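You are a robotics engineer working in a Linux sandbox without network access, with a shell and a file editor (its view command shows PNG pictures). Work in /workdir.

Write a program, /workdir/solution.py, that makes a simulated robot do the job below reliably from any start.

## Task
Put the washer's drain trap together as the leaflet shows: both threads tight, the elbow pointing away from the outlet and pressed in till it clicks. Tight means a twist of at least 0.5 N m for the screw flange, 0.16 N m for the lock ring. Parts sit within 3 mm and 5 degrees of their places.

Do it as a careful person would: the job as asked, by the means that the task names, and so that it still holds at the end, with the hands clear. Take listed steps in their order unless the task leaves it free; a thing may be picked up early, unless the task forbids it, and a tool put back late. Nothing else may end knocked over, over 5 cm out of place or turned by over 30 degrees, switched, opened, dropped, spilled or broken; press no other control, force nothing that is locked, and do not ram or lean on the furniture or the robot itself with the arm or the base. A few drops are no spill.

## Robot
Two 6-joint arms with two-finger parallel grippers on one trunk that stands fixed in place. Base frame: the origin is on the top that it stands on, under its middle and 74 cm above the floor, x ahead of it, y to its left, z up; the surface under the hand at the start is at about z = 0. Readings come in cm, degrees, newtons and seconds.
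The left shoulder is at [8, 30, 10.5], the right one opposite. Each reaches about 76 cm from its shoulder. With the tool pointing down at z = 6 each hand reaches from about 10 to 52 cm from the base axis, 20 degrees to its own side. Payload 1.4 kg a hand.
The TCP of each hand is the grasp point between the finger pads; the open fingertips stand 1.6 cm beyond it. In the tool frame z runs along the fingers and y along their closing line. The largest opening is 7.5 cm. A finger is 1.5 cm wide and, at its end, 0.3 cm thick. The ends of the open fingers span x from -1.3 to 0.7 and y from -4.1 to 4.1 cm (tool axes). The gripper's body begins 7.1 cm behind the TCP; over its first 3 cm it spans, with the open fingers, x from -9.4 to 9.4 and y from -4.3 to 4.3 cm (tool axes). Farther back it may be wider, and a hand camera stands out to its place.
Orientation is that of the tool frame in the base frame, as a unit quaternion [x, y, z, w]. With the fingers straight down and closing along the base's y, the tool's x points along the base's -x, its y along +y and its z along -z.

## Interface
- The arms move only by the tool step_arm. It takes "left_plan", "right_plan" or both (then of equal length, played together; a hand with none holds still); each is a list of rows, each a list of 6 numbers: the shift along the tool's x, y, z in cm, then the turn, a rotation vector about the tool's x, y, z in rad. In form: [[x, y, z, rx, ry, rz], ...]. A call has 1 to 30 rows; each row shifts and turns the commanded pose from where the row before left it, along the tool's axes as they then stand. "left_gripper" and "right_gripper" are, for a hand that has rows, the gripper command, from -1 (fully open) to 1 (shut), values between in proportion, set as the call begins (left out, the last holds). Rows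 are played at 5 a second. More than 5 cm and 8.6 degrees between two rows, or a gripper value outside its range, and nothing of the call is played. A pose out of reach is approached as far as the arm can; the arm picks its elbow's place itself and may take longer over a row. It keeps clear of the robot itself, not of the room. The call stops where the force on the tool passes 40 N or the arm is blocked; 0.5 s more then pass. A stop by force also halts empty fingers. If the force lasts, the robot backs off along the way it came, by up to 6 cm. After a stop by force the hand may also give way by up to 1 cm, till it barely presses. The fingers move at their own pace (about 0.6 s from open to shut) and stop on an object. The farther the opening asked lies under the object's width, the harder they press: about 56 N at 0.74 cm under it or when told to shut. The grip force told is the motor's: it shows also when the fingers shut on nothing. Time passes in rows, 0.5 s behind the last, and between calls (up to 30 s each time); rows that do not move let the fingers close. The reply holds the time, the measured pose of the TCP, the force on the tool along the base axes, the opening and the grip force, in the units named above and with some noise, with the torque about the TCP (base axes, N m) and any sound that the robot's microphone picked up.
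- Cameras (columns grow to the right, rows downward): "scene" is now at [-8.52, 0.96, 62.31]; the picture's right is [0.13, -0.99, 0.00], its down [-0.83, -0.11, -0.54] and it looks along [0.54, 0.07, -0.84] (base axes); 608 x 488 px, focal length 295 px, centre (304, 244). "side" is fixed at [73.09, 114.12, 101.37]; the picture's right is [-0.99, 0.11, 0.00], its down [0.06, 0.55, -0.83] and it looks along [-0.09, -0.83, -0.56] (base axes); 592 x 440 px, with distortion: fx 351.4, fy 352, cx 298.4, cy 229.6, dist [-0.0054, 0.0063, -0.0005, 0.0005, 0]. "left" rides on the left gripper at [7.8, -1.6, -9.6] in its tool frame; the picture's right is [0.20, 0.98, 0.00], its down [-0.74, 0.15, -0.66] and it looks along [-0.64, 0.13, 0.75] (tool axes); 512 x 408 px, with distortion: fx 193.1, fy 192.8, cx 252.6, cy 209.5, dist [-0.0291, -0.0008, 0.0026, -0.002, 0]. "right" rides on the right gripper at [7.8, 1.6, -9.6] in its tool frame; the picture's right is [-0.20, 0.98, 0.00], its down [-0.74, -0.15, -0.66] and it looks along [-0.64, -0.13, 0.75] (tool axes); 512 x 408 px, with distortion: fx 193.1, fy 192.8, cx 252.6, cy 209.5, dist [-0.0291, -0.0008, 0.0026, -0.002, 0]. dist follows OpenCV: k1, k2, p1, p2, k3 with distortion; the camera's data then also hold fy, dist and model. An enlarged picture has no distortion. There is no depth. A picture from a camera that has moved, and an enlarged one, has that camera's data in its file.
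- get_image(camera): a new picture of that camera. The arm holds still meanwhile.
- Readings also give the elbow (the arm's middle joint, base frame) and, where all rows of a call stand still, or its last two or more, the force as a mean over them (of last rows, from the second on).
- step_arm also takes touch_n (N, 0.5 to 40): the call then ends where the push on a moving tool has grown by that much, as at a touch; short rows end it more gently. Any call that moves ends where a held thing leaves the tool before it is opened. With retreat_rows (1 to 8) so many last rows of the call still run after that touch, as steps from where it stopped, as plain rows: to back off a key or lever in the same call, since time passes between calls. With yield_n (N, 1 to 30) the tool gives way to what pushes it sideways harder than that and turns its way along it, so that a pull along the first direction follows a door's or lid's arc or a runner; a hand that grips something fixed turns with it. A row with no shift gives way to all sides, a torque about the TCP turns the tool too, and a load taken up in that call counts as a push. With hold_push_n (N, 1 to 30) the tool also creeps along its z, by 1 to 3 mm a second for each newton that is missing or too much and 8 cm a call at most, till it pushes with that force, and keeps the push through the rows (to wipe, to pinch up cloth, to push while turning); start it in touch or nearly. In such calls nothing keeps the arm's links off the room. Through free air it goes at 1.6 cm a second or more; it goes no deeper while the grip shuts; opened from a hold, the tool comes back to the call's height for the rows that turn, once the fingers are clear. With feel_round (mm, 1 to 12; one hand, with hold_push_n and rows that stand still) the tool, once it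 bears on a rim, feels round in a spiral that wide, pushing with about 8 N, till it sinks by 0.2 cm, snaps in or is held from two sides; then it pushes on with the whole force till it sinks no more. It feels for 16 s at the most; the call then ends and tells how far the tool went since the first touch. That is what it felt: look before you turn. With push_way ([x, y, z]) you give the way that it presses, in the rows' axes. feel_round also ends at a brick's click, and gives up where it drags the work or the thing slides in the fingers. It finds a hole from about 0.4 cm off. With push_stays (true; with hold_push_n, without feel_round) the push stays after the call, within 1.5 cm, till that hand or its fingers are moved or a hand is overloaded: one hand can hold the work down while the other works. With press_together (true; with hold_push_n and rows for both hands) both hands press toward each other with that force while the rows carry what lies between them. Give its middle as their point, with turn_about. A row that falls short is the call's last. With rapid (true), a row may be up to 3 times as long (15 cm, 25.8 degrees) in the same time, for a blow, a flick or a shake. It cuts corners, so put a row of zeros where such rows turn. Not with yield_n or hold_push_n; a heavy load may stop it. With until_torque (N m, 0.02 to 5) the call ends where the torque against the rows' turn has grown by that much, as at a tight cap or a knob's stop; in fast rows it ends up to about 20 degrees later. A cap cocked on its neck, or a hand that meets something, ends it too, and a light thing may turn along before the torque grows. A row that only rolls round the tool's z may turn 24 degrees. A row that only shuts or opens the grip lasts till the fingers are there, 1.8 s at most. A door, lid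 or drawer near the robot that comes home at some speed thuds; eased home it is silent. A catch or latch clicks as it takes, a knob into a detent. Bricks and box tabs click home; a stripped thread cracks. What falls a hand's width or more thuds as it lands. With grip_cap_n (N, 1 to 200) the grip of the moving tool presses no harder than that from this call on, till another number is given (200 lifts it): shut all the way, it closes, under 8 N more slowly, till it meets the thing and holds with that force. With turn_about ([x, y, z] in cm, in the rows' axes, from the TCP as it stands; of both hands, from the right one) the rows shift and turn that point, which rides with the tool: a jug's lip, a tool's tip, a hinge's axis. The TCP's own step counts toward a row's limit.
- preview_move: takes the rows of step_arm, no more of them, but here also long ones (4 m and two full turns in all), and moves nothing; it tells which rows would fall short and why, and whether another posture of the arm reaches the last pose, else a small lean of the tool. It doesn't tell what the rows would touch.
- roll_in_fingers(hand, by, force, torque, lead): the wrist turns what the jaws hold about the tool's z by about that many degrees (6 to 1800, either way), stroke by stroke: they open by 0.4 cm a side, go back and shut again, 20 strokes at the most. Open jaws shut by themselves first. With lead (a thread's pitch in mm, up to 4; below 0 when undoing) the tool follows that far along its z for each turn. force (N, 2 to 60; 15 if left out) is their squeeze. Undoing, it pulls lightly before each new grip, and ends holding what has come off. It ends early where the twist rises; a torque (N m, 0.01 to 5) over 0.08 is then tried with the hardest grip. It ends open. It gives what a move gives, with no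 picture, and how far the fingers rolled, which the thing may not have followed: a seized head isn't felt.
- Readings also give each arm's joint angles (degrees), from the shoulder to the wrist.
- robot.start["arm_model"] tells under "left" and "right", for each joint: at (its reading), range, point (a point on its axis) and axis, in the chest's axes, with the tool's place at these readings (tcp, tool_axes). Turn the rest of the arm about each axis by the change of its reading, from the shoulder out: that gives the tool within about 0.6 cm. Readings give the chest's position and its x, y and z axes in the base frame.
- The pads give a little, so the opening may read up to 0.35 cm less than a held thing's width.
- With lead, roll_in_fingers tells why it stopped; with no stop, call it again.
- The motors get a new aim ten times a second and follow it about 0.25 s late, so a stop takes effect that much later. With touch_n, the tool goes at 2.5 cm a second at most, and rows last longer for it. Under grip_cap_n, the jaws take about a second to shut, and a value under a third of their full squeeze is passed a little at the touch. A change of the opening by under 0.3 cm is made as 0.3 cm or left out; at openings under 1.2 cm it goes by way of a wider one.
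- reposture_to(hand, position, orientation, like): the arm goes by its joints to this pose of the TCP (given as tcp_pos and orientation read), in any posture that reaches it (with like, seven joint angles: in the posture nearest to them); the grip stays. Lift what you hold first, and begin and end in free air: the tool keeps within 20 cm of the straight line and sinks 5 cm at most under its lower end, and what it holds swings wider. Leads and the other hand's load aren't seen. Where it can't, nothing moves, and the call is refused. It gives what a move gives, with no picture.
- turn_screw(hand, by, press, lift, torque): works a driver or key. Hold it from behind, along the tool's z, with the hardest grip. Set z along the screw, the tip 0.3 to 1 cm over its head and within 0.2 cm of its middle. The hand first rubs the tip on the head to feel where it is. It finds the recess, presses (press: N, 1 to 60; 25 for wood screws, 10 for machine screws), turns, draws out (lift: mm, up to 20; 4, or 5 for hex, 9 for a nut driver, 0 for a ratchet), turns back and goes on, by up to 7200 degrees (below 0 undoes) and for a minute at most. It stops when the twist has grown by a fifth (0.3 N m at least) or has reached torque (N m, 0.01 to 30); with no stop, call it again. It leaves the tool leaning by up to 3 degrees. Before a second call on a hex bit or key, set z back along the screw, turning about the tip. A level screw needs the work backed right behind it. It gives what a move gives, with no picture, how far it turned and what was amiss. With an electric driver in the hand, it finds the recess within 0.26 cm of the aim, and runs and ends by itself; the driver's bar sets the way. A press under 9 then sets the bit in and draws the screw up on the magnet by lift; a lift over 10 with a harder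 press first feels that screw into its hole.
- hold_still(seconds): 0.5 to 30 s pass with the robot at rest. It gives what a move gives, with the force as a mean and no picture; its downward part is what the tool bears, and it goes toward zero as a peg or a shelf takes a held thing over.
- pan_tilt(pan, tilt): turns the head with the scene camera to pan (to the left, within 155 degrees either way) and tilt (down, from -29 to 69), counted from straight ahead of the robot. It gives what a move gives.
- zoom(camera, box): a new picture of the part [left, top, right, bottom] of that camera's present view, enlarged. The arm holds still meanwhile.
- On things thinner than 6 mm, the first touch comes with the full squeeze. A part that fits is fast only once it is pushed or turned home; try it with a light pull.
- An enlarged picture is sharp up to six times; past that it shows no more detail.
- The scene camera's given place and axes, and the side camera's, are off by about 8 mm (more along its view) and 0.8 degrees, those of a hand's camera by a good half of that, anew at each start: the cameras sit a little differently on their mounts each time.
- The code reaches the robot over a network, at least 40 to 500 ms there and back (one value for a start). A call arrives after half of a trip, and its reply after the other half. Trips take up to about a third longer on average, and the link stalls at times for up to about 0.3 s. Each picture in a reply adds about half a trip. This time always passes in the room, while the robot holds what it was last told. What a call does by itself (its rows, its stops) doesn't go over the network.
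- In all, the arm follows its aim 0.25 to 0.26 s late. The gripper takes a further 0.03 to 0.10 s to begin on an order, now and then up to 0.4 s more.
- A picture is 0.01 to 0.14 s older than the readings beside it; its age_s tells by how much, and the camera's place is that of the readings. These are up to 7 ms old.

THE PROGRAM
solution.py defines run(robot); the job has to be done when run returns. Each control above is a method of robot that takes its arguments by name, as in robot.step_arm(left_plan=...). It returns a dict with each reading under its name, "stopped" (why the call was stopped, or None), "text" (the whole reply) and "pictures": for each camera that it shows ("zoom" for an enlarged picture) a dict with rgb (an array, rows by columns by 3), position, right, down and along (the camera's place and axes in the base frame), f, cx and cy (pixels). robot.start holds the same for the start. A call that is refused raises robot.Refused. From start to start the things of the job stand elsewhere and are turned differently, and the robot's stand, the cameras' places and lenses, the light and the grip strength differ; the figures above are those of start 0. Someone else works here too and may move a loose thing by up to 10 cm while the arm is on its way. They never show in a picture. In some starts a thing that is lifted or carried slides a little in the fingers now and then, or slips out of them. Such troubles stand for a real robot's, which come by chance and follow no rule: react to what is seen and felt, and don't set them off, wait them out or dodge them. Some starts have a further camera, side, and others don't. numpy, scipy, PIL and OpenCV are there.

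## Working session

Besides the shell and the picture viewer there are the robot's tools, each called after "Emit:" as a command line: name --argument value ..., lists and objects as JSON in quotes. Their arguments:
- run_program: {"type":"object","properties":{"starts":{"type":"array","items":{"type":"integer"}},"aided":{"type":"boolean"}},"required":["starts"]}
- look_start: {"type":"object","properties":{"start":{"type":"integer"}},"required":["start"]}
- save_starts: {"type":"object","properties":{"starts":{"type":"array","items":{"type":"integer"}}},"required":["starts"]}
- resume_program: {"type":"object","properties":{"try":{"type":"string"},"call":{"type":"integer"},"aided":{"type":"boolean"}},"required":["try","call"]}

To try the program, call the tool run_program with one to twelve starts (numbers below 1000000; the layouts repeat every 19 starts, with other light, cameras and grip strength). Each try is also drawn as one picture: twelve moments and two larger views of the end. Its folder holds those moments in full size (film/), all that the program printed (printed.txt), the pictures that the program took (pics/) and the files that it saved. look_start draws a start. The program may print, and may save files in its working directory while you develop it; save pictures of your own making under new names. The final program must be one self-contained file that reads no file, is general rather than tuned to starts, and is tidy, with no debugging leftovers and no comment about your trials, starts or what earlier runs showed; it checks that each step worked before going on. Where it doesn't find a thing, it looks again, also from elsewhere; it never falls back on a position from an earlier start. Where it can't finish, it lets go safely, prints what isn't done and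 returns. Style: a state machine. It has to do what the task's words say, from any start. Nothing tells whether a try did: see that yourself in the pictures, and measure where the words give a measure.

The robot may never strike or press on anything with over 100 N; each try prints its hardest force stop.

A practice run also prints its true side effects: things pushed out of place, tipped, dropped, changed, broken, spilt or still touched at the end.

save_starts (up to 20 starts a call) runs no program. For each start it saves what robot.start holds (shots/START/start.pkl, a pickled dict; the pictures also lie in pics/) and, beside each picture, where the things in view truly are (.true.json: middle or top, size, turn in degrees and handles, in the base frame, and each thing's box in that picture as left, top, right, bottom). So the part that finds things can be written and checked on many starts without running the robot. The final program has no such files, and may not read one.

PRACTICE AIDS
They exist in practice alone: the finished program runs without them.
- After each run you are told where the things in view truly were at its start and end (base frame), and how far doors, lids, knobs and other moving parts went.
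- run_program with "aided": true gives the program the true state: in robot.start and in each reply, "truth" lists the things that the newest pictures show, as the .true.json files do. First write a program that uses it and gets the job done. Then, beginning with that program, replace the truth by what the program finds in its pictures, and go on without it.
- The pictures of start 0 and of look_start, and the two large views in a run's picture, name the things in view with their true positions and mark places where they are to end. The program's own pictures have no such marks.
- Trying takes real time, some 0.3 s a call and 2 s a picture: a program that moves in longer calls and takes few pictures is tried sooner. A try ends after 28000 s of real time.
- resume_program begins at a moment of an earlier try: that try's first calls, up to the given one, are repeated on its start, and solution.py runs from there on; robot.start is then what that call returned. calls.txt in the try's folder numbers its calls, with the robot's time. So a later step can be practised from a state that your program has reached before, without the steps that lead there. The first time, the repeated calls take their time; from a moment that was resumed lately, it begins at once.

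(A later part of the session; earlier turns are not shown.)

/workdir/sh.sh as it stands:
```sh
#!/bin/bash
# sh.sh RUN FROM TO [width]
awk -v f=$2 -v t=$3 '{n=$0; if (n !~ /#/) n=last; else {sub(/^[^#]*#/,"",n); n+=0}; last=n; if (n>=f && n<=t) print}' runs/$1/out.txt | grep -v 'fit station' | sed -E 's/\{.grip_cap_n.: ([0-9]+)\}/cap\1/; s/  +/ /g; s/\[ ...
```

```bash
cd /workdir && ./sh.sh 037_start27 944 1160 215 | grep -v " n1 tool" | grep -v "^ #[0-9]* l n5 " | awk '!/fit bush v2/ || !(c++%2)' | head -130
```

```text
 #944 fit bush v2 s0.50 e44 sh0.90 (0.16 -0.14 16.26 t1.9@133 y40) c[0.13 -0.11 17.36] TRUE [0.2 -0.1 17.4] t2 y17.0
 #945 l n3 tool(1.18 1.33 21.00 t154.8@-38 y-37) w0.86 g27 F[-5.5 5.7 -5.8] M[-0.05 0.01 0. ] 
PRINT Setback: the bush caught on its way in.
== #945 bush align cpu181 wall2477 t1422
PRINT Setback: the left arm cannot reach.
 at dip:255 < align:145
== #950 bush recover cpu181 wall2485 t1426
 #952 l n2 tool(1.11 1.19 21.43 t155.8@-38 y-36) w0.84 g26 F[-5.4 5.7 -5.1] M[-0.08 -0.04 0.01] 
 #953 fit bush v1 s0.52 e38 sh0.89 (0.50 -0.58 18.07 t6.4@145 y40) c[0.4 -0.51 19.16] TRUE [0.2 -0.3 19.1] t6 y17.0
== #953 bush carry cpu182 wall2490 t1429
PRINT Setback: the bush sits badly in the fingers.
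== #953 bush set_down cpu182 wall2490 t1429
 #954 r n11 tool(-13.20 -33.52 30.74 t129.5@-20 y-26) w5.52 g0 F[1.3 1.9 1.3] M[-0.04 -0.08 0.05] 
 #955 l n3 tool(1.67 4.65 24.95 t152.1@-36 y-35) w0.84 g26 F[3.5 -5.2 4.8] M[0.09 0. 0.07] 
 #956 l n14 tool(-7.84 15.01 11.74 t158.9@-40 y-46) w0.84 g26 F[2.4 -2.8 1.7] M[0.13 0.05 -0.03] 
 #957 l n3 tool(-9.08 17.57 7.27 t163.5@-33 y-35) w0.84 g26 F[2.6 -2.9 0.6] M[-0.03 0.11 0.01] 
 #958 l n8 tool(-8.74 17.54 4.45 t162.4@-32 y-33) w0.84 g27 F[-0.1 -0.4 2.3] M[-0.05 0.08 0.03] 
 #960 l n1 open1.6 tool(-8.72 17.54 4.32 t162.5@-32 y-33) w1.66 g0 F[-1.9 0.7 -0.7] M[0.01 0.03 0.02] 
 #961 l n6 tool(-8.32 17.58 8.13 t162.5@-31 y-32) w1.66 g0 F[-1. -0.9 -3.2] M[0.05 -0.11 0.07] 
== #961 bush find_again cpu182 wall2509 t1445
 #962 l n2 tool(-8.52 17.59 14.36 t148.4@-33 y-36) w1.66 g0 F[-0.7 -0.9 -1.8] M[-0.01 0.05 0.07] 
 #963 l n11 tool(-11.16 20.52 17.91 t160.1@-45 y-129) w1.66 g0 F[0.6 -1.4 -3.6] M[0.06 -0.11 -0.04] 
 #965 l n4 tool(-10.19 16.55 16.83 t144.2@-52 y-127) w1.66 g0 F[3.1 0.7 2.9] M[0.06 0.09 0.11] 
 #966 fit bush v1 s0.63 e59 sh1.00 (-9.29 15.53 0.98 t2.7@-173 y-0) c[-9.35 15.52 2.08] TRUE [-9.4 15.6 2. ] t0 y25.0
 #966 fit bush v1 s0.37 e19 sh1.00 (-8.39 15.19 2.08 t46.9@167 y-110) c[-9.17 15.38 2.84] TRUE [-9.4 15.6 2. ] t0 y25.0
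 #966 fit bush v1 s0.43 e18 sh1.00 (-9.78 15.63 4.07 t160.1@-12 y-93) c[-9.41 15.55 3.04] TRUE [-9.4 15.6 2. ] t0 y25.0
== #966 bush pick cpu184 wall2516 t1451
 #967 l n10 tool(-9.11 17.00 12.92 t151.6@-38 y-37) w1.66 g0 F[-1.8 3. -2.7] M[-0.02 0.11 0.03] 
 #968 fit bush v1 s0.46 e34 sh0.90 (-9.29 15.61 0.83 t1.9@144 y-0) c[-9.32 15.63 1.93] TRUE [-9.4 15.6 2. ] t0 y25.0
 #968 fit bush v1 s0.50 e43 sh0.96 (-9.37 15.67 0.89 t1.2@-50 y0) c[-9.35 15.65 1.99] TRUE [-9.4 15.6 2. ] t0 y25.0
 #969 l n7 open2.6 tool(-8.51 17.36 7.09 t154.2@-39 y-38) w2.64 g0 F[-0.5 -2.1 2.7] M[0.03 0.04 0.08] 
 #970 fit bush v1 s0.38 e22 sh0.98 (-9.35 15.69 0.90 t0.4@-83 y0) c[-9.35 15.69 2. ] TRUE [-9.4 15.6 2. ] t0 y25.0
 #970 fit bush v1 s0.38 e23 sh0.98 (-9.38 15.72 0.92 t0.3@3 y-0) c[-9.38 15.72 2.02] TRUE [-9.4 15.6 2. ] t0 y25.0
 #971 l n3 tool(-8.49 17.37 5.73 t153.2@-40 y-39) w2.64 g0 F[1.5 -2.6 0.8] M[0.07 -0.02 -0.01] 
 #976 l n3 tool(-8.39 17.34 4.54 t152.9@-40 y-40) w2.64 g0 F[0.3 1.7 2.6] M[0.04 0.07 -0.07] 
 #979 l n4 open0.0 cap12 tool(-8.66 17.48 3.85 t154.1@-40 y-40) w0.98 g14 F[-2. 1.8 0.7] M[0.01 0.08 -0.01] 
 #980 l n6 tool(-8.43 17.43 7.13 t154.2@-41 y-41) w0.96 g14 F[-1.2 -1.4 -2.2] M[0.02 -0.08 0.03] 
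 #981 fit bush v1 s0.41 e25 sh0.89 (-9.33 15.77 4.21 t2.3@65 y-0) c[-9.32 15.81 5.31] TRUE [-9.4 15.8 5.4] t2 y20.0
 #981 fit bush v1 s0.41 e25 sh0.90 (-9.35 15.78 4.22 t2.4@63 y-0) c[-9.33 15.82 5.32] TRUE [-9.4 15.8 5.4] t2 y20.0
== #981 bush carry cpu186 wall2537 t1469
 #982 l n16 tool(1.17 3.86 24.95 t147.4@-41 y-32) w0.96 g14 F[-3.1 5.6 -5.5] M[-0.11 0.01 -0.03] 
 #983 l n3 tool(1.42 1.62 21.27 t154.7@-45 y-39) w0.96 g13 F[-4.9 5.8 -6. ] M[0.04 -0.1 -0.02] 
 #984 fit bush v1 s0.50 e37 sh0.89 (0.24 0.11 18.36 t0.5@-146 y-10) c[0.23 0.11 19.46] TRUE [0. 0.3 19.4] t1 y10.0
 #985 r n9 tool(-8.46 -9.69 25.70 t141.1@39 y45) w5.52 g0 F[-1.3 -1.7 -3.4] M[-0.08 0. 0.04] 
 #987 fit bush v2 s0.55 e47 sh0.90 (-0.19 0.35 18.28 t0.5@-86 y-10) c[-0.19 0.34 19.38] TRUE [-0.1 0.3 19.4] t1 y10.0
== #987 bush align cpu188 wall2552 t1478
 #995 fit bush v2 s0.53 e47 sh0.90 (-0.17 -0.12 16.98 t0.2@-171 y-10) c[-0.18 -0.12 18.08] TRUE [-0.1 -0.2 18.1] t1 y11.0
== #995 bush insert cpu189 wall2565 t1486
 #1001 fit bush v2 s0.46 e33 sh0.81 (-0.04 -0.11 16.11 t5.5@70 y-10) c[-0.01 -0.01 17.21] TRUE [0. -0.1 17.2] t8 y11.0
 #1002 l n3 tool(1.41 1.28 20.62 t153.2@-45 y-40) w0.98 g15 F[-5.9 4.6 -5.3] M[-0.02 -0.1 0.1 ] 
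PRINT Setback: the bush caught on its way in.
== #1002 bush set_down cpu191 wall2592 t1495
 #1003 r n9 tool(-13.14 -33.83 31.00 t129.1@-21 y-26) w5.52 g0 F[1. 0.5 2.3] M[0.01 -0.09 -0.1 ] 
 #1004 l n3 tool(-1.07 4.66 22.53 t152.9@-37 y-23) w0.98 g15 F[4.2 -4.1 4.4] M[-0.02 0.09 -0.01] 
 #1005 l n11 tool(-12.69 11.74 12.30 t152.1@-44 y-34) w0.98 g14 F[2.4 -1.8 2.4] M[0.14 -0.04 0.01] 
 #1006 l n4 tool(-10.24 15.61 7.10 t155.0@-23 y-1) w0.98 g15 F[-1. -0.9 1.4] M[0.01 0.11 -0.06] 
 #1007 l n8 tool(-9.98 15.63 4.19 t154.4@-22 y0) w0.98 g14 F[0. 0.6 2.1] M[0.02 0.1 -0.07] 
 #1009 l n1 open1.8 tool(-9.97 15.62 4.12 t154.4@-22 y1) w1.80 g0 F[-0.4 0.7 -0.6] M[0.01 -0.02 0.04] 
 #1010 l n6 tool(-10.46 15.38 7.80 t154.5@-22 y1) w1.80 g0 F[1. 0.8 -3. ] M[-0.05 0.02 -0.08] 
== #1010 bush find_again cpu191 wall2610 t1509
 #1011 l n3 tool(-10.53 15.56 15.02 t138.9@-31 y-19) w1.80 g0 F[-0.9 -0.6 -1.6] M[0.08 -0.02 0.02] 
 #1012 l n8 tool(-10.33 18.97 18.11 t166.1@-98 y177) w1.80 g0 F[-3.2 1.5 -3.6] M[0.09 -0.08 -0.03] 
 #1014 l n6 tool(-14.08 14.34 16.33 t170.9@-47 y-41) w1.80 g0 F[3. -2.2 2.3] M[-0.03 0.05 0.06] 
 #1015 fit bush v1 s0.58 e53 sh1.00 (-10.82 13.94 0.91 t2.2@156 y0) c[-10.86 13.96 2.01] TRUE [-10.8 13.9 2. ] t0 y18.0
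 #1015 fit bush v1 s0.36 e17 sh0.98 (-9.99 13.27 1.82 t47.3@142 y-132) c[-10.63 13.76 2.57] TRUE [-10.8 13.9 2. ] t0 y18.0
 #1015 fit bush v1 s0.37 e13 sh1.00 (-11.09 14.10 3.79 t162.2@-34 y-136) c[-10.81 13.91 2.74] TRUE [-10.8 13.9 2. ] t0 y18.0
== #1015 bush pick cpu193 wall2618 t1515
 #1016 l n4 tool(-10.51 16.08 13.00 t152.3@-38 y-35) w1.80 g0 F[0.9 -3.2 2.5] M[0.06 0.02 -0.06] 
 #1017 fit bush v1 s0.50 e46 sh1.00 (-10.57 13.85 0.96 t0.5@137 y-0) c[-10.58 13.86 2.06] TRUE [-10.8 13.9 2. ] t0 y18.0
 #1018 l n7 open2.6 tool(-9.75 15.69 7.13 t152.8@-40 y-40) w2.59 g0 F[-1.1 -0.9 2.7] M[0.11 0.03 0.04] 
 #1019 fit bush v1 s0.38 e22 sh0.99 (-10.72 13.99 0.92 t0.5@-101 y0) c[-10.73 13.98 2.02] TRUE [-10.8 13.9 2. ] t0 y18.0
 #1019 fit bush v1 s0.39 e23 sh1.00 (-10.73 14.00 0.93 t0.5@-89 y-0) c[-10.73 13.99 2.03] TRUE [-10.8 13.9 2. ] t0 y18.0
 #1020 l n3 tool(-9.84 15.69 5.70 t153.1@-40 y-39) w2.59 g0 F[0. 1.3 2.1] M[0.04 0.04 -0.09] 
 #1024 l n3 tool(-9.90 15.58 4.56 t153.2@-40 y-39) w2.59 g0 F[-0.2 0.3 2.8] M[0.05 0.06 -0.01] 
 #1026 l n4 open0.0 cap12 tool(-10.00 15.72 3.99 t153.6@-39 y-38) w0.91 g15 F[-1.5 0.4 0.5] M[0.03 0.03 0.05] 
 #1027 l n6 tool(-9.72 15.72 7.29 t153.6@-39 y-38) w0.91 g15 F[-0.9 -1.2 -2.6] M[-0.06 -0.07 0.03] 
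 #1028 fit bush v1 s0.41 e25 sh0.90 (-10.61 14.11 4.22 t1.1@53 y0) c[-10.6 14.13 5.32] TRUE [-10.7 14.1 5.4] t1 y15.0
 #1028 fit bush v1 s0.41 e25 sh0.91 (-10.62 14.12 4.23 t1.2@52 y0) c[-10.6 14.14 5.33] TRUE [-10.7 14.1 5.4] t1 y15.0
== #1028 bush carry cpu195 wall2636 t1530
 #1029 l n15 tool(0.72 4.97 24.54 t148.7@-43 y-37) w0.91 g15 F[-3.1 4.8 -5.6] M[0.03 -0.06 0.07] 
 #1030 l n3 tool(1.53 1.75 21.41 t153.6@-47 y-42) w0.91 g15 F[-3.4 5.5 -6.8] M[-0.02 -0.13 -0.04] 
 #1031 fit bush v1 s0.49 e37 sh0.90 (0.35 0.21 18.44 t0.2@-169 y-10) c[0.34 0.21 19.54] TRUE [0.1 0.4 19.5] t0 y6.0
 #1032 r n10 tool(-8.76 -8.23 25.07 t129.7@56 y74) w5.52 g0 F[-0.6 -1.1 2.9] M[-0.08 -0.03 -0.03] 
 #1034 fit bush v2 s0.55 e44 sh0.92 (0.03 0.40 18.37 t0.4@-53 y-10) c[0.03 0.39 19.47] TRUE [0.1 0.4 19.5] t0 y6.0
== #1034 bush align cpu196 wall2651 t1539
 #1043 fit bush v2 s0.49 e38 sh0.91 (0.22 -0.01 16.82 t0.2@5 y-10) c[0.22 -0.01 17.92] TRUE [0.3 -0.1 18. ] t1 y7.0
 #1051 fit bush v2 s0.55 e50 sh0.92 (0.19 0.00 16.88 t0.3@110 y-10) c[0.19 0.01 17.98] TRUE [0.3 0. 18. ] t1 y8.0
== #1051 bush insert cpu199 wall2681 t1557
 #1057 fit bush v2 s0.52 e47 sh0.92 (0.27 -0.09 16.29 t1.6@131 y-10) c[0.25 -0.06 17.39] TRUE [0.3 -0.1 17.4] t2 y8.0
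 #1058 l n3 tool(1.67 1.02 21.17 t155.7@-48 y-45) w0.91 g14 F[-4.9 6.3 -5.2] M[-0.06 0.01 -0.02] 
PRINT Setback: the bush caught on its way in.
== #1058 bush align cpu200 wall2704 t1564
 #1066 fit bush v2 s0.52 e47 sh0.92 (-0.08 0.04 16.84 t0.6@-160 y-10) c[-0.09 0.04 17.94] TRUE [0. 0. 18.] t1 y8.0
== #1066 bush insert cpu201 wall2716 t1572
 #1070 l n4 tool(1.35 1.33 19.45 t156.5@-47 y-43) w0.91 g14 F[4.4 -4.7 7.9] M[0.01 0.08 0.06] 
 #1072 fit bush v2 s0.53 e45 sh0.84 (0.02 -0.07 16.11 t1.7@131 y-10) c[-0. -0.04 17.21] TRUE [0.1 -0.1 17.2] t2 y7.0
 #1073 l n3 tool(1.57 1.14 21.03 t155.8@-47 y-44) w0.91 g14 F[-5.3 4.7 -5.1] M[0.01 -0.06 0.11] 
PRINT Setback: the bush caught on its way in.
== #1073 bush align cpu202 wall2737 t1578
 #1081 fit bush v2 s0.54 e48 sh0.92 (0.02 -0.14 17.06 t0.6@129 y-10) c[0.01 -0.13 18.16] TRUE [0.1 -0.2 18.2] t1 y8.0
== #1081 bush insert cpu203 wall2751 t1586
 #1087 fit bush v2 s0.52 e47 sh0.89 (0.29 -0.43 16.31 t2.9@117 y-10) c[0.27 -0.38 17.41] TRUE [0.3 -0.4 17.4] t3 y9.0
 #1088 l n3 tool(1.83 0.53 21.17 t157.1@-46 y-42) w0.89 g14 F[-3.4 2.2 -1.7] M[-0.06 -0.06 0.03] 
PRINT Setback: the bush caught on its way in.
== #1088 bush align cpu205 wall2772 t1593
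PRINT Setback: the left arm cannot reach.
 at dip:255 < align:145
== #1088 bush recover cpu205 wall2772 t1593
== #1089 bush carry cpu205 wall2774 t1594
PRINT Setback: the bush sits badly in the fingers.
== #1089 bush set_down cpu205 wall2774 t1594
 #1090 r n10 tool(-12.89 -33.44 30.93 t129.3@-19 y-23) w5.52 g0 F[1.2 1.7 -3. ] M[0.04 -0.03 0.01] 
 #1091 l n6 tool(-5.56 4.22 21.65 t151.3@-43 y-37) w0.89 g14 F[3.1 -2.3 4.4] M[0.01 0.07 -0.08] 
 #1092 l n10 tool(-11.46 11.26 7.32 t161.7@-35 y-28) w0.89 g14 F[2.8 -3.1 -0.2] M[0.06 0.03 -0.09] 
 #1093 l n8 tool(-11.23 11.15 4.49 t160.5@-36 y-30) w0.89 g14 F[-1.1 0.5 2.2] M[0.09 0.09 -0.07] 
 #1095 l n1 open1.7 tool(-11.14 11.12 4.50 t160.3@-36 y-30) w1.68 g0 F[-1.7 0.8 0.6] M[0.02 0.01 0.05] 
 #1096 l n6 tool(-11.03 10.97 8.46 t160.1@-36 y-30) w1.68 g0 F[-0.2 -0.5 -2.3] M[-0.02 -0.06 -0.02] 
== #1096 bush find_again cpu205 wall2792 t1608
 #1097 l n2 tool(-11.21 11.18 14.43 t148.1@-41 y-41) w1.68 g0 F[-1.8 -0.5 -2.7] M[0.04 0.01 0.05] 
 #1098 l n6 tool(-12.54 7.27 18.28 t172.2@-80 y-146) w1.68 g0 F[-3. 3.3 -4. ] M[0.01 -0.11 -0.03] 
 #1100 l n3 tool(-14.07 11.12 16.31 t164.6@-65 y-98) w1.68 g0 F[1.4 -3.1 1.3] M[-0.02 0.06 0.07] 
 #1101 fit bush v1 s0.60 e58 sh1.00 (-11.92 9.22 0.89 t2.5@147 y-0) c[-11.95 9.24 1.98] TRUE [-12. 9.4 2. ] t0 y12.0
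 #1101 fit bush v1 s0.38 e21 sh0.99 (-11.04 9.16 2.04 t49.1@167 y-89) c[-11.85 9.35 2.76] TRUE [-12. 9.4 2. ] t0 y12.0
 #1101 fit bush v1 s0.36 e12 sh1.00 (-12.23 9.43 3.82 t161.2@-34 y-113) c[-11.93 9.23 2.78] TRUE [-12. 9.4 2. ] t0 y12.0
== #1101 bush pick cpu207 wall2800 t1612
 #1102 l n4 tool(-11.36 11.14 12.91 t151.9@-49 y-50) w1.68 g0 F[2.2 -2.4 2.2] M[0.03 0.11 0.03] 
 #1103 fit bush v1 s0.52 e50 sh1.00 (-11.93 9.21 0.93 t0.6@94 y-0) c[-11.93 9.22 2.03] TRUE [-12. 9.4 2. ] t0 y12.0
 #1104 l n7 open2.6 tool(-10.91 10.96 7.05 t152.6@-51 y-52) w2.59 g0 F[-1. -1.1 3.1] M[0.03 0.02 0.06] 
 #1105 fit bush v1 s0.40 e24 sh0.97 (-11.99 9.39 0.91 t0.0@-14 y-0) c[-11.99 9.39 2.01] TRUE [-12. 9.4 2. ] t0 y12.0
 #1105 fit bush v1 s0.40 e24 sh0.97 (-11.99 9.40 0.91 t0.1@-7 y-0) c[-11.99 9.4 2.01] TRUE [-12. 9.4 2. ] t0 y12.0
```

```bash
cd /workdir && ./sh.sh 037_start32 534 672 200 | grep -v " n1 tool" | head -75
```

```text
 #534 fit bush v2 s0.60 e64 sh0.86 (-0.04 0.10 14.97 t0.9@-84 y-20) c[-0.04 0.08 16.07] TRUE [-0.2 0.1 16.1] t0 y128.0
== #534 bush next_part cpu93 wall1852 t997
== #534 elbow pick cpu93 wall1852 t997
 #535 r n12 tool(-12.77 -23.28 29.61 t134.4@-19 y-17) w1.71 g0 F[-0.1 1.3 3.5] M[0.02 0.09 -0.03] 
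 #536 l n2 tool(-1.47 10.24 28.83 t121.6@-85 y-117) w7.45 g0 F[-0.7 -0.2 -2. ] M[-0.08 -0.08 0.01] 
 #537 l n9 tool(-19.02 -5.92 17.41 t146.8@-91 y-89) w7.45 g0 F[-3.3 8.1 -4.6] M[-0.05 -0.03 -0.01] 
 #538 l n3 tool(-22.15 -6.67 10.69 t156.8@-92 y-85) w7.45 g0 F[-0.6 7. -2.9] M[-0.07 0.05 0.02] 
 #539 fit elbow v1 s0.40 e17 sh1.00 (-17.42 -5.57 2.26 t97.1@171 y-104) c[-20.65 -7.23 1.69] TRUE [-20.7 -6.9 1.7] t97 y-99.0
 #540 l n6 open4.7 tool(-22.07 -6.93 8.60 t158.3@-89 y-78) w5.35 g0 F[0.5 1. 1.3] M[0.09 0. -0.05] left hand out of reach, approached as far as the arm can: row 3 (row 3: the arm would meet the robot'
 #541 fit elbow v1 s0.36 e14 sh1.00 (-17.41 -5.73 2.47 t97.6@172 y-104) c[-20.62 -7.4 1.85] TRUE [-20.7 -6.9 1.7] t97 y-99.0
PRINT Setback: no room for the fingers at the elbow.
 at seize:225 < pick:106
== #541 elbow recover cpu94 wall1865 t1010
 #543 l n1 open5.8 tool(-22.27 -6.84 9.63 t157.9@-89 y-78) w5.75 g0 F[0.6 -6.1 0.8] M[-0.03 0.01 0.03] 
 #544 l n6 tool(-22.33 -4.12 15.61 t156.4@-88 y-74) w5.75 g0 F[0.8 -2.5 0.1] M[-0.05 -0.03 0.08] 
== #544 elbow find_again cpu94 wall1869 t1015
 #546 l n15 tool(-17.78 0.96 17.27 t153.5@-104 y147) w5.75 g0 F[3.3 -5.4 2.6] M[0.13 -0.05 -0.01] 
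 #548 l n11 tool(-20.29 -2.29 17.91 t157.3@-96 y-123) w5.75 g0 F[-1.9 7.2 -4. ] M[-0.1 0.04 0.05] 
 #549 fit elbow v1 s0.19 e-6 sh1.00 (-20.68 -5.38 0.22 t23.0@166 y-93) c[-21.97 -7.23 3.12] TRUE [-20.7 -6.9 1.7] t97 y-99.0
 #549 fit elbow v1 s0.47 e20 sh1.00 (-17.52 -5.81 2.08 t95.2@171 y-99) c[-20.78 -7.48 1.8 ] TRUE [-20.7 -6.9 1.7] t97 y-99.0
 #549 fit elbow v1 s0.24 e-1 sh1.00 (-22.53 -10.00 1.32 t91.9@84 y-11) c[-20.09 -7.25 1.4 ] TRUE [-20.7 -6.9 1.7] t97 y-99.0
== #549 elbow pick cpu97 wall1883 t1024
 #550 l n4 tool(-21.35 -7.09 11.36 t155.8@-109 y-122) w5.75 g0 F[-1. 8.5 -3.3] M[0.13 -0.03 0.06] 
 #551 fit elbow v1 s0.45 e25 sh1.00 (-17.55 -5.62 2.06 t95.5@171 y-99) c[-20.82 -7.28 1.78] TRUE [-20.7 -6.9 1.7] t97 y-99.0
 #552 l n7 open4.7 tool(-22.09 -7.38 5.30 t155.1@-110 y-121) w4.84 g0 F[2.1 -9. 0.5] M[0.08 0.07 -0.02] 
 #553 fit elbow v1 s0.43 e22 sh1.00 (-17.59 -5.52 2.34 t96.3@171 y-101) c[-20.84 -7.18 1.91] TRUE [-20.7 -6.9 1.7] t97 y-99.0
PRINT Setback: no room for the fingers at the elbow.
 at seize:225 < pick:106
== #553 elbow recover cpu99 wall1893 t1033
 #555 l n1 open5.8 tool(-22.23 -7.56 5.31 t154.7@-109 y-120) w5.85 g0 F[-0.3 1.6 -1.3] M[-0.01 0.02 -0.01] 
 #556 l n6 tool(-21.34 -4.88 8.16 t154.7@-109 y-120) w5.85 g0 F[0.9 -8.3 2. ] M[-0.04 0. 0.06] 
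== #556 elbow find_again cpu99 wall1896 t1038
 #557 l n3 tool(-21.54 -4.44 14.39 t148.2@-103 y-106) w5.85 g0 F[0.7 -3.9 0.2] M[0.02 -0.03 0.06] 
 #558 l n2 tool(-20.44 -3.24 16.11 t146.4@-100 y-111) w5.85 g0 F[2.1 -5.5 2. ] M[0.09 -0.07 0. ] 
 #559 l n12 tool(-18.02 0.72 18.45 t139.8@-109 y150) w5.85 g0 F[3.1 -4.1 1.6] M[0.08 -0.03 0. ] 
 #560 l n2 tool(-17.00 0.29 17.67 t139.8@-109 y138) w5.85 g0 F[-0.5 1.2 1.6] M[0.04 0.08 -0.07] 
 #562 r n11 tool(-27.12 -5.04 18.68 t157.2@60 y106) w1.71 g0 F[2.3 0.1 1.7] M[0.1 -0.03 0.05] 
 #563 fit elbow v1 s0.27 e2 sh1.00 (-21.07 -5.35 0.17 t21.7@142 y-113) c[-22.8 -6.61 3.16] TRUE [-20.7 -6.9 1.7] t97 y-99.0
 #563 fit elbow v1 s0.53 e35 sh1.00 (-17.59 -5.20 2.22 t94.4@171 y-99) c[-20.88 -6.82 2.02] TRUE [-20.7 -6.9 1.7] t97 y-99.0
 #563 fit elbow v1 s0.29 e4 sh1.00 (-23.08 -9.39 2.63 t83.4@89 y15) c[-21. -6.38 2.39] TRUE [-20.7 -6.9 1.7] t97 y-99.0
== #563 elbow pick cpu102 wall1911 t1048
 #564 r n11 tool(-12.63 -23.38 28.84 t135.4@-19 y-16) w1.71 g0 F[0.3 0.4 -3.6] M[0.06 0.11 -0.07] 
 #565 l n15 tool(-22.50 -7.06 11.93 t153.7@-101 y-105) w5.85 g0 F[-1.5 8.1 -2.7] M[-0.1 0.03 0.02] 
 #566 fit elbow v1 s0.46 e25 sh1.00 (-17.58 -5.56 2.40 t96.2@171 y-99) c[-20.83 -7.23 2.07] TRUE [-20.7 -6.9 1.7] t97 y-99.0
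 #567 l n7 open4.7 tool(-22.23 -7.29 7.38 t154.9@-97 y-95) w4.66 g0 F[0.9 -2.4 2.5] M[0.07 0.04 -0.01] left hand out of reach, approached as far as the arm can: row 6 (row 6: the arm would meet the ro
 #568 fit elbow v1 s0.41 e19 sh1.00 (-17.57 -5.60 2.54 t96.4@171 y-99) c[-20.83 -7.25 2.21] TRUE [-20.7 -6.9 1.7] t97 y-99.0
PRINT Setback: no room for the fingers at the elbow.
 at seize:225 < pick:106
== #568 elbow recover cpu103 wall1924 t1062
 #570 l n1 open5.7 tool(-22.40 -7.25 8.04 t155.1@-97 y-95) w5.66 g0 F[0. -0.6 -1.9] M[-0.06 -0.05 0.01] 
 #571 l n6 tool(-21.90 -4.89 12.79 t154.8@-98 y-97) w5.66 g0 F[0.7 -4.8 -0.1] M[-0.04 -0.05 0.06] 
== #571 elbow find_again cpu103 wall1928 t1066
 #574 l n2 tool(-21.29 -3.83 14.58 t152.8@-97 y-105) w5.66 g0 F[1.2 -8.4 2.9] M[0.07 -0.06 -0.08] 
 #575 l n13 tool(-19.49 1.54 18.05 t145.7@-101 y159) w5.66 g0 F[3.1 -6.3 3.3] M[0.08 -0.06 0.01] 
 #576 l n2 tool(-18.63 2.13 18.08 t145.0@-101 y147) w5.66 g0 F[3.3 -4.4 2. ] M[0.1 -0.05 0. ] 
 #578 r n9 tool(-23.20 -7.29 16.53 t151.1@28 y53) w1.71 g0 F[2.2 -0.2 1.7] M[0.05 0.02 0.04] 
 #579 fit elbow v1 s0.29 e5 sh1.00 (-21.77 -4.42 0.32 t20.6@175 y-102) c[-23.26 -6.41 3.02] TRUE [-20.7 -6.9 1.7] t97 y-99.0
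 #579 fit elbow v1 s0.38 e12 sh1.00 (-17.87 -5.15 2.42 t91.4@176 y-101) c[-21. -7.05 2.09] TRUE [-20.7 -6.9 1.7] t97 y-99.0
 #579 fit elbow v1 s0.32 e7 sh1.00 (-22.50 -8.83 2.07 t92.3@86 y6) c[-20.18 -6.03 1.57] TRUE [-20.7 -6.9 1.7] t97 y-99.0
== #579 elbow pick cpu107 wall1943 t1078
PRINT Setback: no way to take the elbow.
 at approach:216 < pick:105
== #579 elbow recover cpu107 wall1943 t1078
 #581 l n1 open6.7 tool(-18.72 2.06 18.20 t144.7@-101 y145) w6.66 g0 F[0.2 -0.2 -0.3] M[0.04 0.04 0. ] 
 #582 l n6 tool(-19.50 3.92 21.49 t144.6@-101 y145) w6.66 g0 F[-0.9 0.6 -2.9] M[-0.04 -0.08 0.04] 
== #582 elbow find_again cpu107 wall1949 t1086
 #583 l n3 tool(-17.38 1.18 19.10 t151.4@-112 y113) w6.66 g0 F[-4.1 4.6 -3.3] M[-0.04 -0.11 0.02] 
 #585 l n4 tool(-19.07 6.54 18.18 t134.9@-94 y140) w6.66 g0 F[1.4 -2.1 1.3] M[0.12 0.01 -0.01] 
 #586 fit elbow v1 s0.17 e-8 sh1.00 (-20.74 -5.31 0.38 t20.7@-180 y-88) c[-21.72 -7.45 3.2 ] TRUE [-20.7 -6.9 1.7] t97 y-99.0
 #586 fit elbow v1 s0.32 e6 sh1.00 (-17.68 -4.96 2.65 t89.3@176 y-104) c[-20.8 -6.87 2.29] TRUE [-20.7 -6.9 1.7] t97 y-99.0
 #586 fit elbow v1 s0.23 e-2 sh1.00 (-22.41 -9.50 1.50 t94.6@82 y-13) c[-19.9 -6.82 1.46] TRUE [-20.7 -6.9 1.7] t97 y-99.0
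== #586 elbow pick cpu111 wall1959 t1090
PRINT Setback: no way to take the elbow.
 at approach:216 < pick:105
== #586 elbow recover cpu112 wall1960 t1090
```

```bash
cd /workdir && for s in 21 27 28 26 20; do echo "--- $s"; grep -B3 -A3 -E "Setback: the (right|left) arm was stopped|not in the fingers|not where it was|could not be lined|get round the gasket" runs/037_start$s/out.txt | grep -v "fit station" | sed -E 's/  +/ /g; s/\[ /[/g; s/ from\([^)]*\)//' | cut -c1-260; done | head -100
```

```text
--- 21
 #207 r n7 open7.1 tool(-8.73 -23.10 7.76 t157.8@10 y10) w7.20 g0 F[-0.1 -1.6 2.2] M[0.03 0.14 0.08] 
 #208 fit flange v1 s0.06 e-33 sh0.99 (-7.35 -22.52 1.26 t1.8@5 y0) c[-7.27 -22.51 3.66] TRUE [-0.4 -19.5 3.3] t0 y-92.0
 #208 fit flange v1 s0.16 e-13 sh0.95 (-5.36 -20.96 2.70 t7.0@-7 y0) c[-5.07 -20.99 5.08] TRUE [-0.4 -19.5 3.3] t0 y-92.0
PRINT Setback: the flange is not where it was.
 at refresh:194 < seize:223 < pick:106
== #208 flange recover cpu65 wall505 t332
 #209 r n1 tool(-8.58 -23.04 7.74 t157.5@10 y10) w7.20 g0 F[0. 0.3 1. ] M[0.02 0.03 -0.07] 
--
 #734 r n6 tool(-22.03 -11.42 6.23 t160.1@97 y-92) w2.78 g30 F[1.2 0. -2.8] M[0.05 -0.02 0.01] 
 #735 fit elbow v1 s0.14 e-13 sh0.89 (-18.40 -7.09 5.89 t99.0@-166 y-77) c[-20.73 -9.88 5.37] TRUE [-20.8 -10. 3.2] t75 y-75.0
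 #735 fit elbow v1 s0.17 e-9 sh0.77 (-18.26 -5.89 6.05 t99.5@-170 y-75) c[-20.8 -8.52 5.72] TRUE [-20.8 -10. 3.2] t75 y-75.0
PRINT Setback: the elbow is not in the fingers.
 at feel:277 < pick:109
== #735 elbow recover cpu149 wall2235 t1139
 #736 r n1 tool(-22.15 -11.46 6.29 t160.1@98 y-91) w2.76 g41 F[0.2 -1.8 -1.3] M[0.02 -0.01 -0.03] 
--
 #738 fit elbow v1 s0.51 e32 sh0.91 (-18.58 -7.76 2.43 t74.3@-174 y-53) c[-20.95 -9.87 4.29] TRUE [-20.8 -9.9 4.3] t76 y-75.0
== #738 elbow carry cpu151 wall2242 t1142
 #739 r n9 tool(-19.64 -9.51 17.27 t141.3@61 y174) w0.00 g17 F[0.4 -0.4 -1.6] M[0.04 0.09 -0.02] stopped in row 9 (right hand): the held thing left the tool; the commanded pose is now the measured one
PRINT Setback: the right arm was stopped on its way.
 at take:166 < travel:159 < carry:122
== #739 elbow recover cpu152 wall2251 t1148
 #740 r n1 tool(-19.63 -9.50 17.26 t141.3@61 y174) w0.00 g17 F[0.8 0.5 0.3] M[-0.01 0. 0.03] 
--- 27
 #467 fit flange v1 s0.31 e10 sh0.94 (-21.65 -3.08 3.02 t1.1@-151 y0) c[-21.69 -3.1 5.42] TRUE [-21.8 -3.3 5.5] t1 y-25.0
== #467 flange carry cpu108 wall965 t654
 #468 r n3 tool(-19.68 -2.10 11.01 t151.1@65 y60) w3.58 g0 F[-0.5 1.2 -2.6] M[0.07 0.03 -0.08] stopped in row 3 (right hand): the held thing left the tool; the commanded pose is now the measured one
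PRINT Setback: the right arm was stopped on its way.
 at take:166 < travel:159 < carry:122
== #468 flange recover cpu109 wall969 t658
 #469 r n1 tool(-19.70 -2.11 11.02 t151.1@65 y60) w1.46 g0 F[-0.1 0.1 0.2] M[0.01 0.01 0.01] stopped in row 1 (right hand): the held thing left the tool; the commanded pose is now the measured one
--
 #474 r n2 tool(-0.25 -0.23 15.93 t157.1@39 y37) w0.00 g0 F[-5.1 -2.8 -3.7] M[-0.01 -0.09 0.02] 
 #475 fit flange v1 s0.16 e-15 sh0.82 (-0.18 -0.19 11.18 t8.9@-164 y-30) c[-0.53 -0.29 13.55] TRUE [-21. -3.8 2.4] t0 y-16.0
 #475 fit flange v1 s0.21 e-8 sh0.71 (-1.67 -0.60 9.03 t23.2@-178 y-32) c[-2.61 -0.63 11.24] TRUE [-21. -3.8 2.4] t0 y-16.0
PRINT Setback: the flange is not in the fingers.
 at feel:277 < carry:123
== #475 flange recover cpu111 wall980 t665
 #476 r n1 tool(-0.33 -0.23 15.95 t157.4@39 y38) w0.00 g0 F[-4.1 -2.2 -3.1] M[-0.03 0. 0.1 ] 
--
 #715 fit basket v2 s0.54 e31 sh0.94 (0.46 -0.62 16.09 t1.9@127 y20) c[0.41 -0.55 18.74] TRUE [0.5 -0.5 18.9] t3 y68.0
PRINT Setback: the basket could not be lined up.
 at align:151
== #715 basket recover cpu149 wall1637 t1046
 #716 l n1 tool(0.51 -0.58 22.48 t148.4@-51 y-51) w3.79 g25 F[-3.7 4.7 -3.8] M[-0.03 -0.06 0.03] 
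--- 28
 #194 fit flange v2 s0.43 e51 sh0.97 (-0.09 -0.21 10.39 t2.6@55 y20) c[-0.02 -0.12 12.79] TRUE [0. -0.1 12.7] t2 y-130.0
PRINT Setback: the flange could not be lined up.
 at align:151
== #194 flange recover cpu51 wall466 t275
 #195 r n1 tool(-0.16 -0.40 15.41 t154.4@50 y49) w5.39 g33 F[1.6 3.7 0. ] M[0.02 -0.03 -0.1 ] 
--
 #295 r n1 tool(1.47 -25.46 10.68 t144.2@10 y10) w6.43 g0 F[-0.4 1.3 2.1] M[-0.01 0. 0.04] 
 #296 r n4 open0.0 {'grip_cap_n': 20} tool(1.45 -25.61 10.57 t144.3@10 y9) w4.75 g7 F[-0.9 -0.4 0.5] M[-0.01 -0.03 -0.01] 
 #297 r n6 tool(1.54 -25.71 14.16 t144.2@10 y9) w2.94 g0 F[1.3 1.6 -2.8] M[0.01 -0.08 -0.02] stopped in row 6 (right hand): the held thing left the tool; the commanded pose is now the measured one
PRINT Setback: the right arm was stopped in lifting.
 at lift:244 < pick:108
== #297 pipe recover cpu59 wall806 t459
 #298 r n1 tool(1.54 -25.71 14.16 t144.2@10 y9) w1.74 g0 F[-0.2 0.2 -0.9] M[0. -0.04 0.04] 
--
 #303 r n2 tool(-0.42 -0.62 25.58 t143.5@50 y51) w0.00 g2 F[-3.7 -4.6 -5.6] M[0.11 -0.06 -0.09] 
 #304 fit pipe v1 s0.08 e-14 sh0.89 (-0.08 -0.09 16.06 t5.1@4 y39) c[0.34 -0.06 20.74] TRUE [2.1 -25.7 5.6] t0 y-152.0
 #304 fit pipe v1 s0.08 e-15 sh0.92 (0.12 -0.36 15.91 t3.6@71 y40) c[0.22 -0.08 20.6 ] TRUE [2.1 -25.7 5.6] t0 y-152.0
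PRINT Setback: the pipe is not in the fingers.
 at feel:277 < carry:123
== #304 pipe recover cpu61 wall817 t468
 #305 r n1 tool(-0.59 -0.67 25.66 t143.7@50 y51) w0.00 g2 F[2. 2.1 3.5] M[-0.04 0.07 0.01] 
--- 26
 #128 l n1 tool(9.01 21.19 4.09 t165.0@-91 y-92) w2.41 g0 F[5. 0.3 0.5] M[0. -0.01 -0.01] 
 #129 l n1 tool(8.95 21.19 4.09 t165.0@-91 y-92) w2.41 g0 F[3.3 -0.3 -0.2] M[-0.04 -0.01 -0.02] 
 #130 l n1 tool(8.45 21.28 3.65 t165.1@-95 y-100) w2.41 g0 F[3. 0.7 0.5] M[0.01 0.03 -0.01] 
PRINT Setback: the fingers did not get round the gasket.
 at seize:231 < pick:106
== #130 gasket recover cpu48 wall351 t209
 #131 l n1 tool(8.42 21.29 3.61 t165.1@-95 y-101) w2.41 g0 F[-2.3 -0.6 -1.1] M[0. -0.03 0.05] 
--- 20
 #323 fit pipe v2 s0.53 e26 sh0.95 (0.30 0.13 14.48 t0.7@-140 y40) c[0.25 0.09 19.18] TRUE [0.3 0.1 19.2] t2 y66.0
PRINT Setback: the pipe could not be lined up.
 at align:151
== #323 pipe recover cpu69 wall898 t532
 #324 r n1 tool(-0.48 -0.66 24.53 t140.6@41 y41) w4.64 g19 F[-0.1 -0.7 -0.9] M[0.02 -0.02 0.02] 
```

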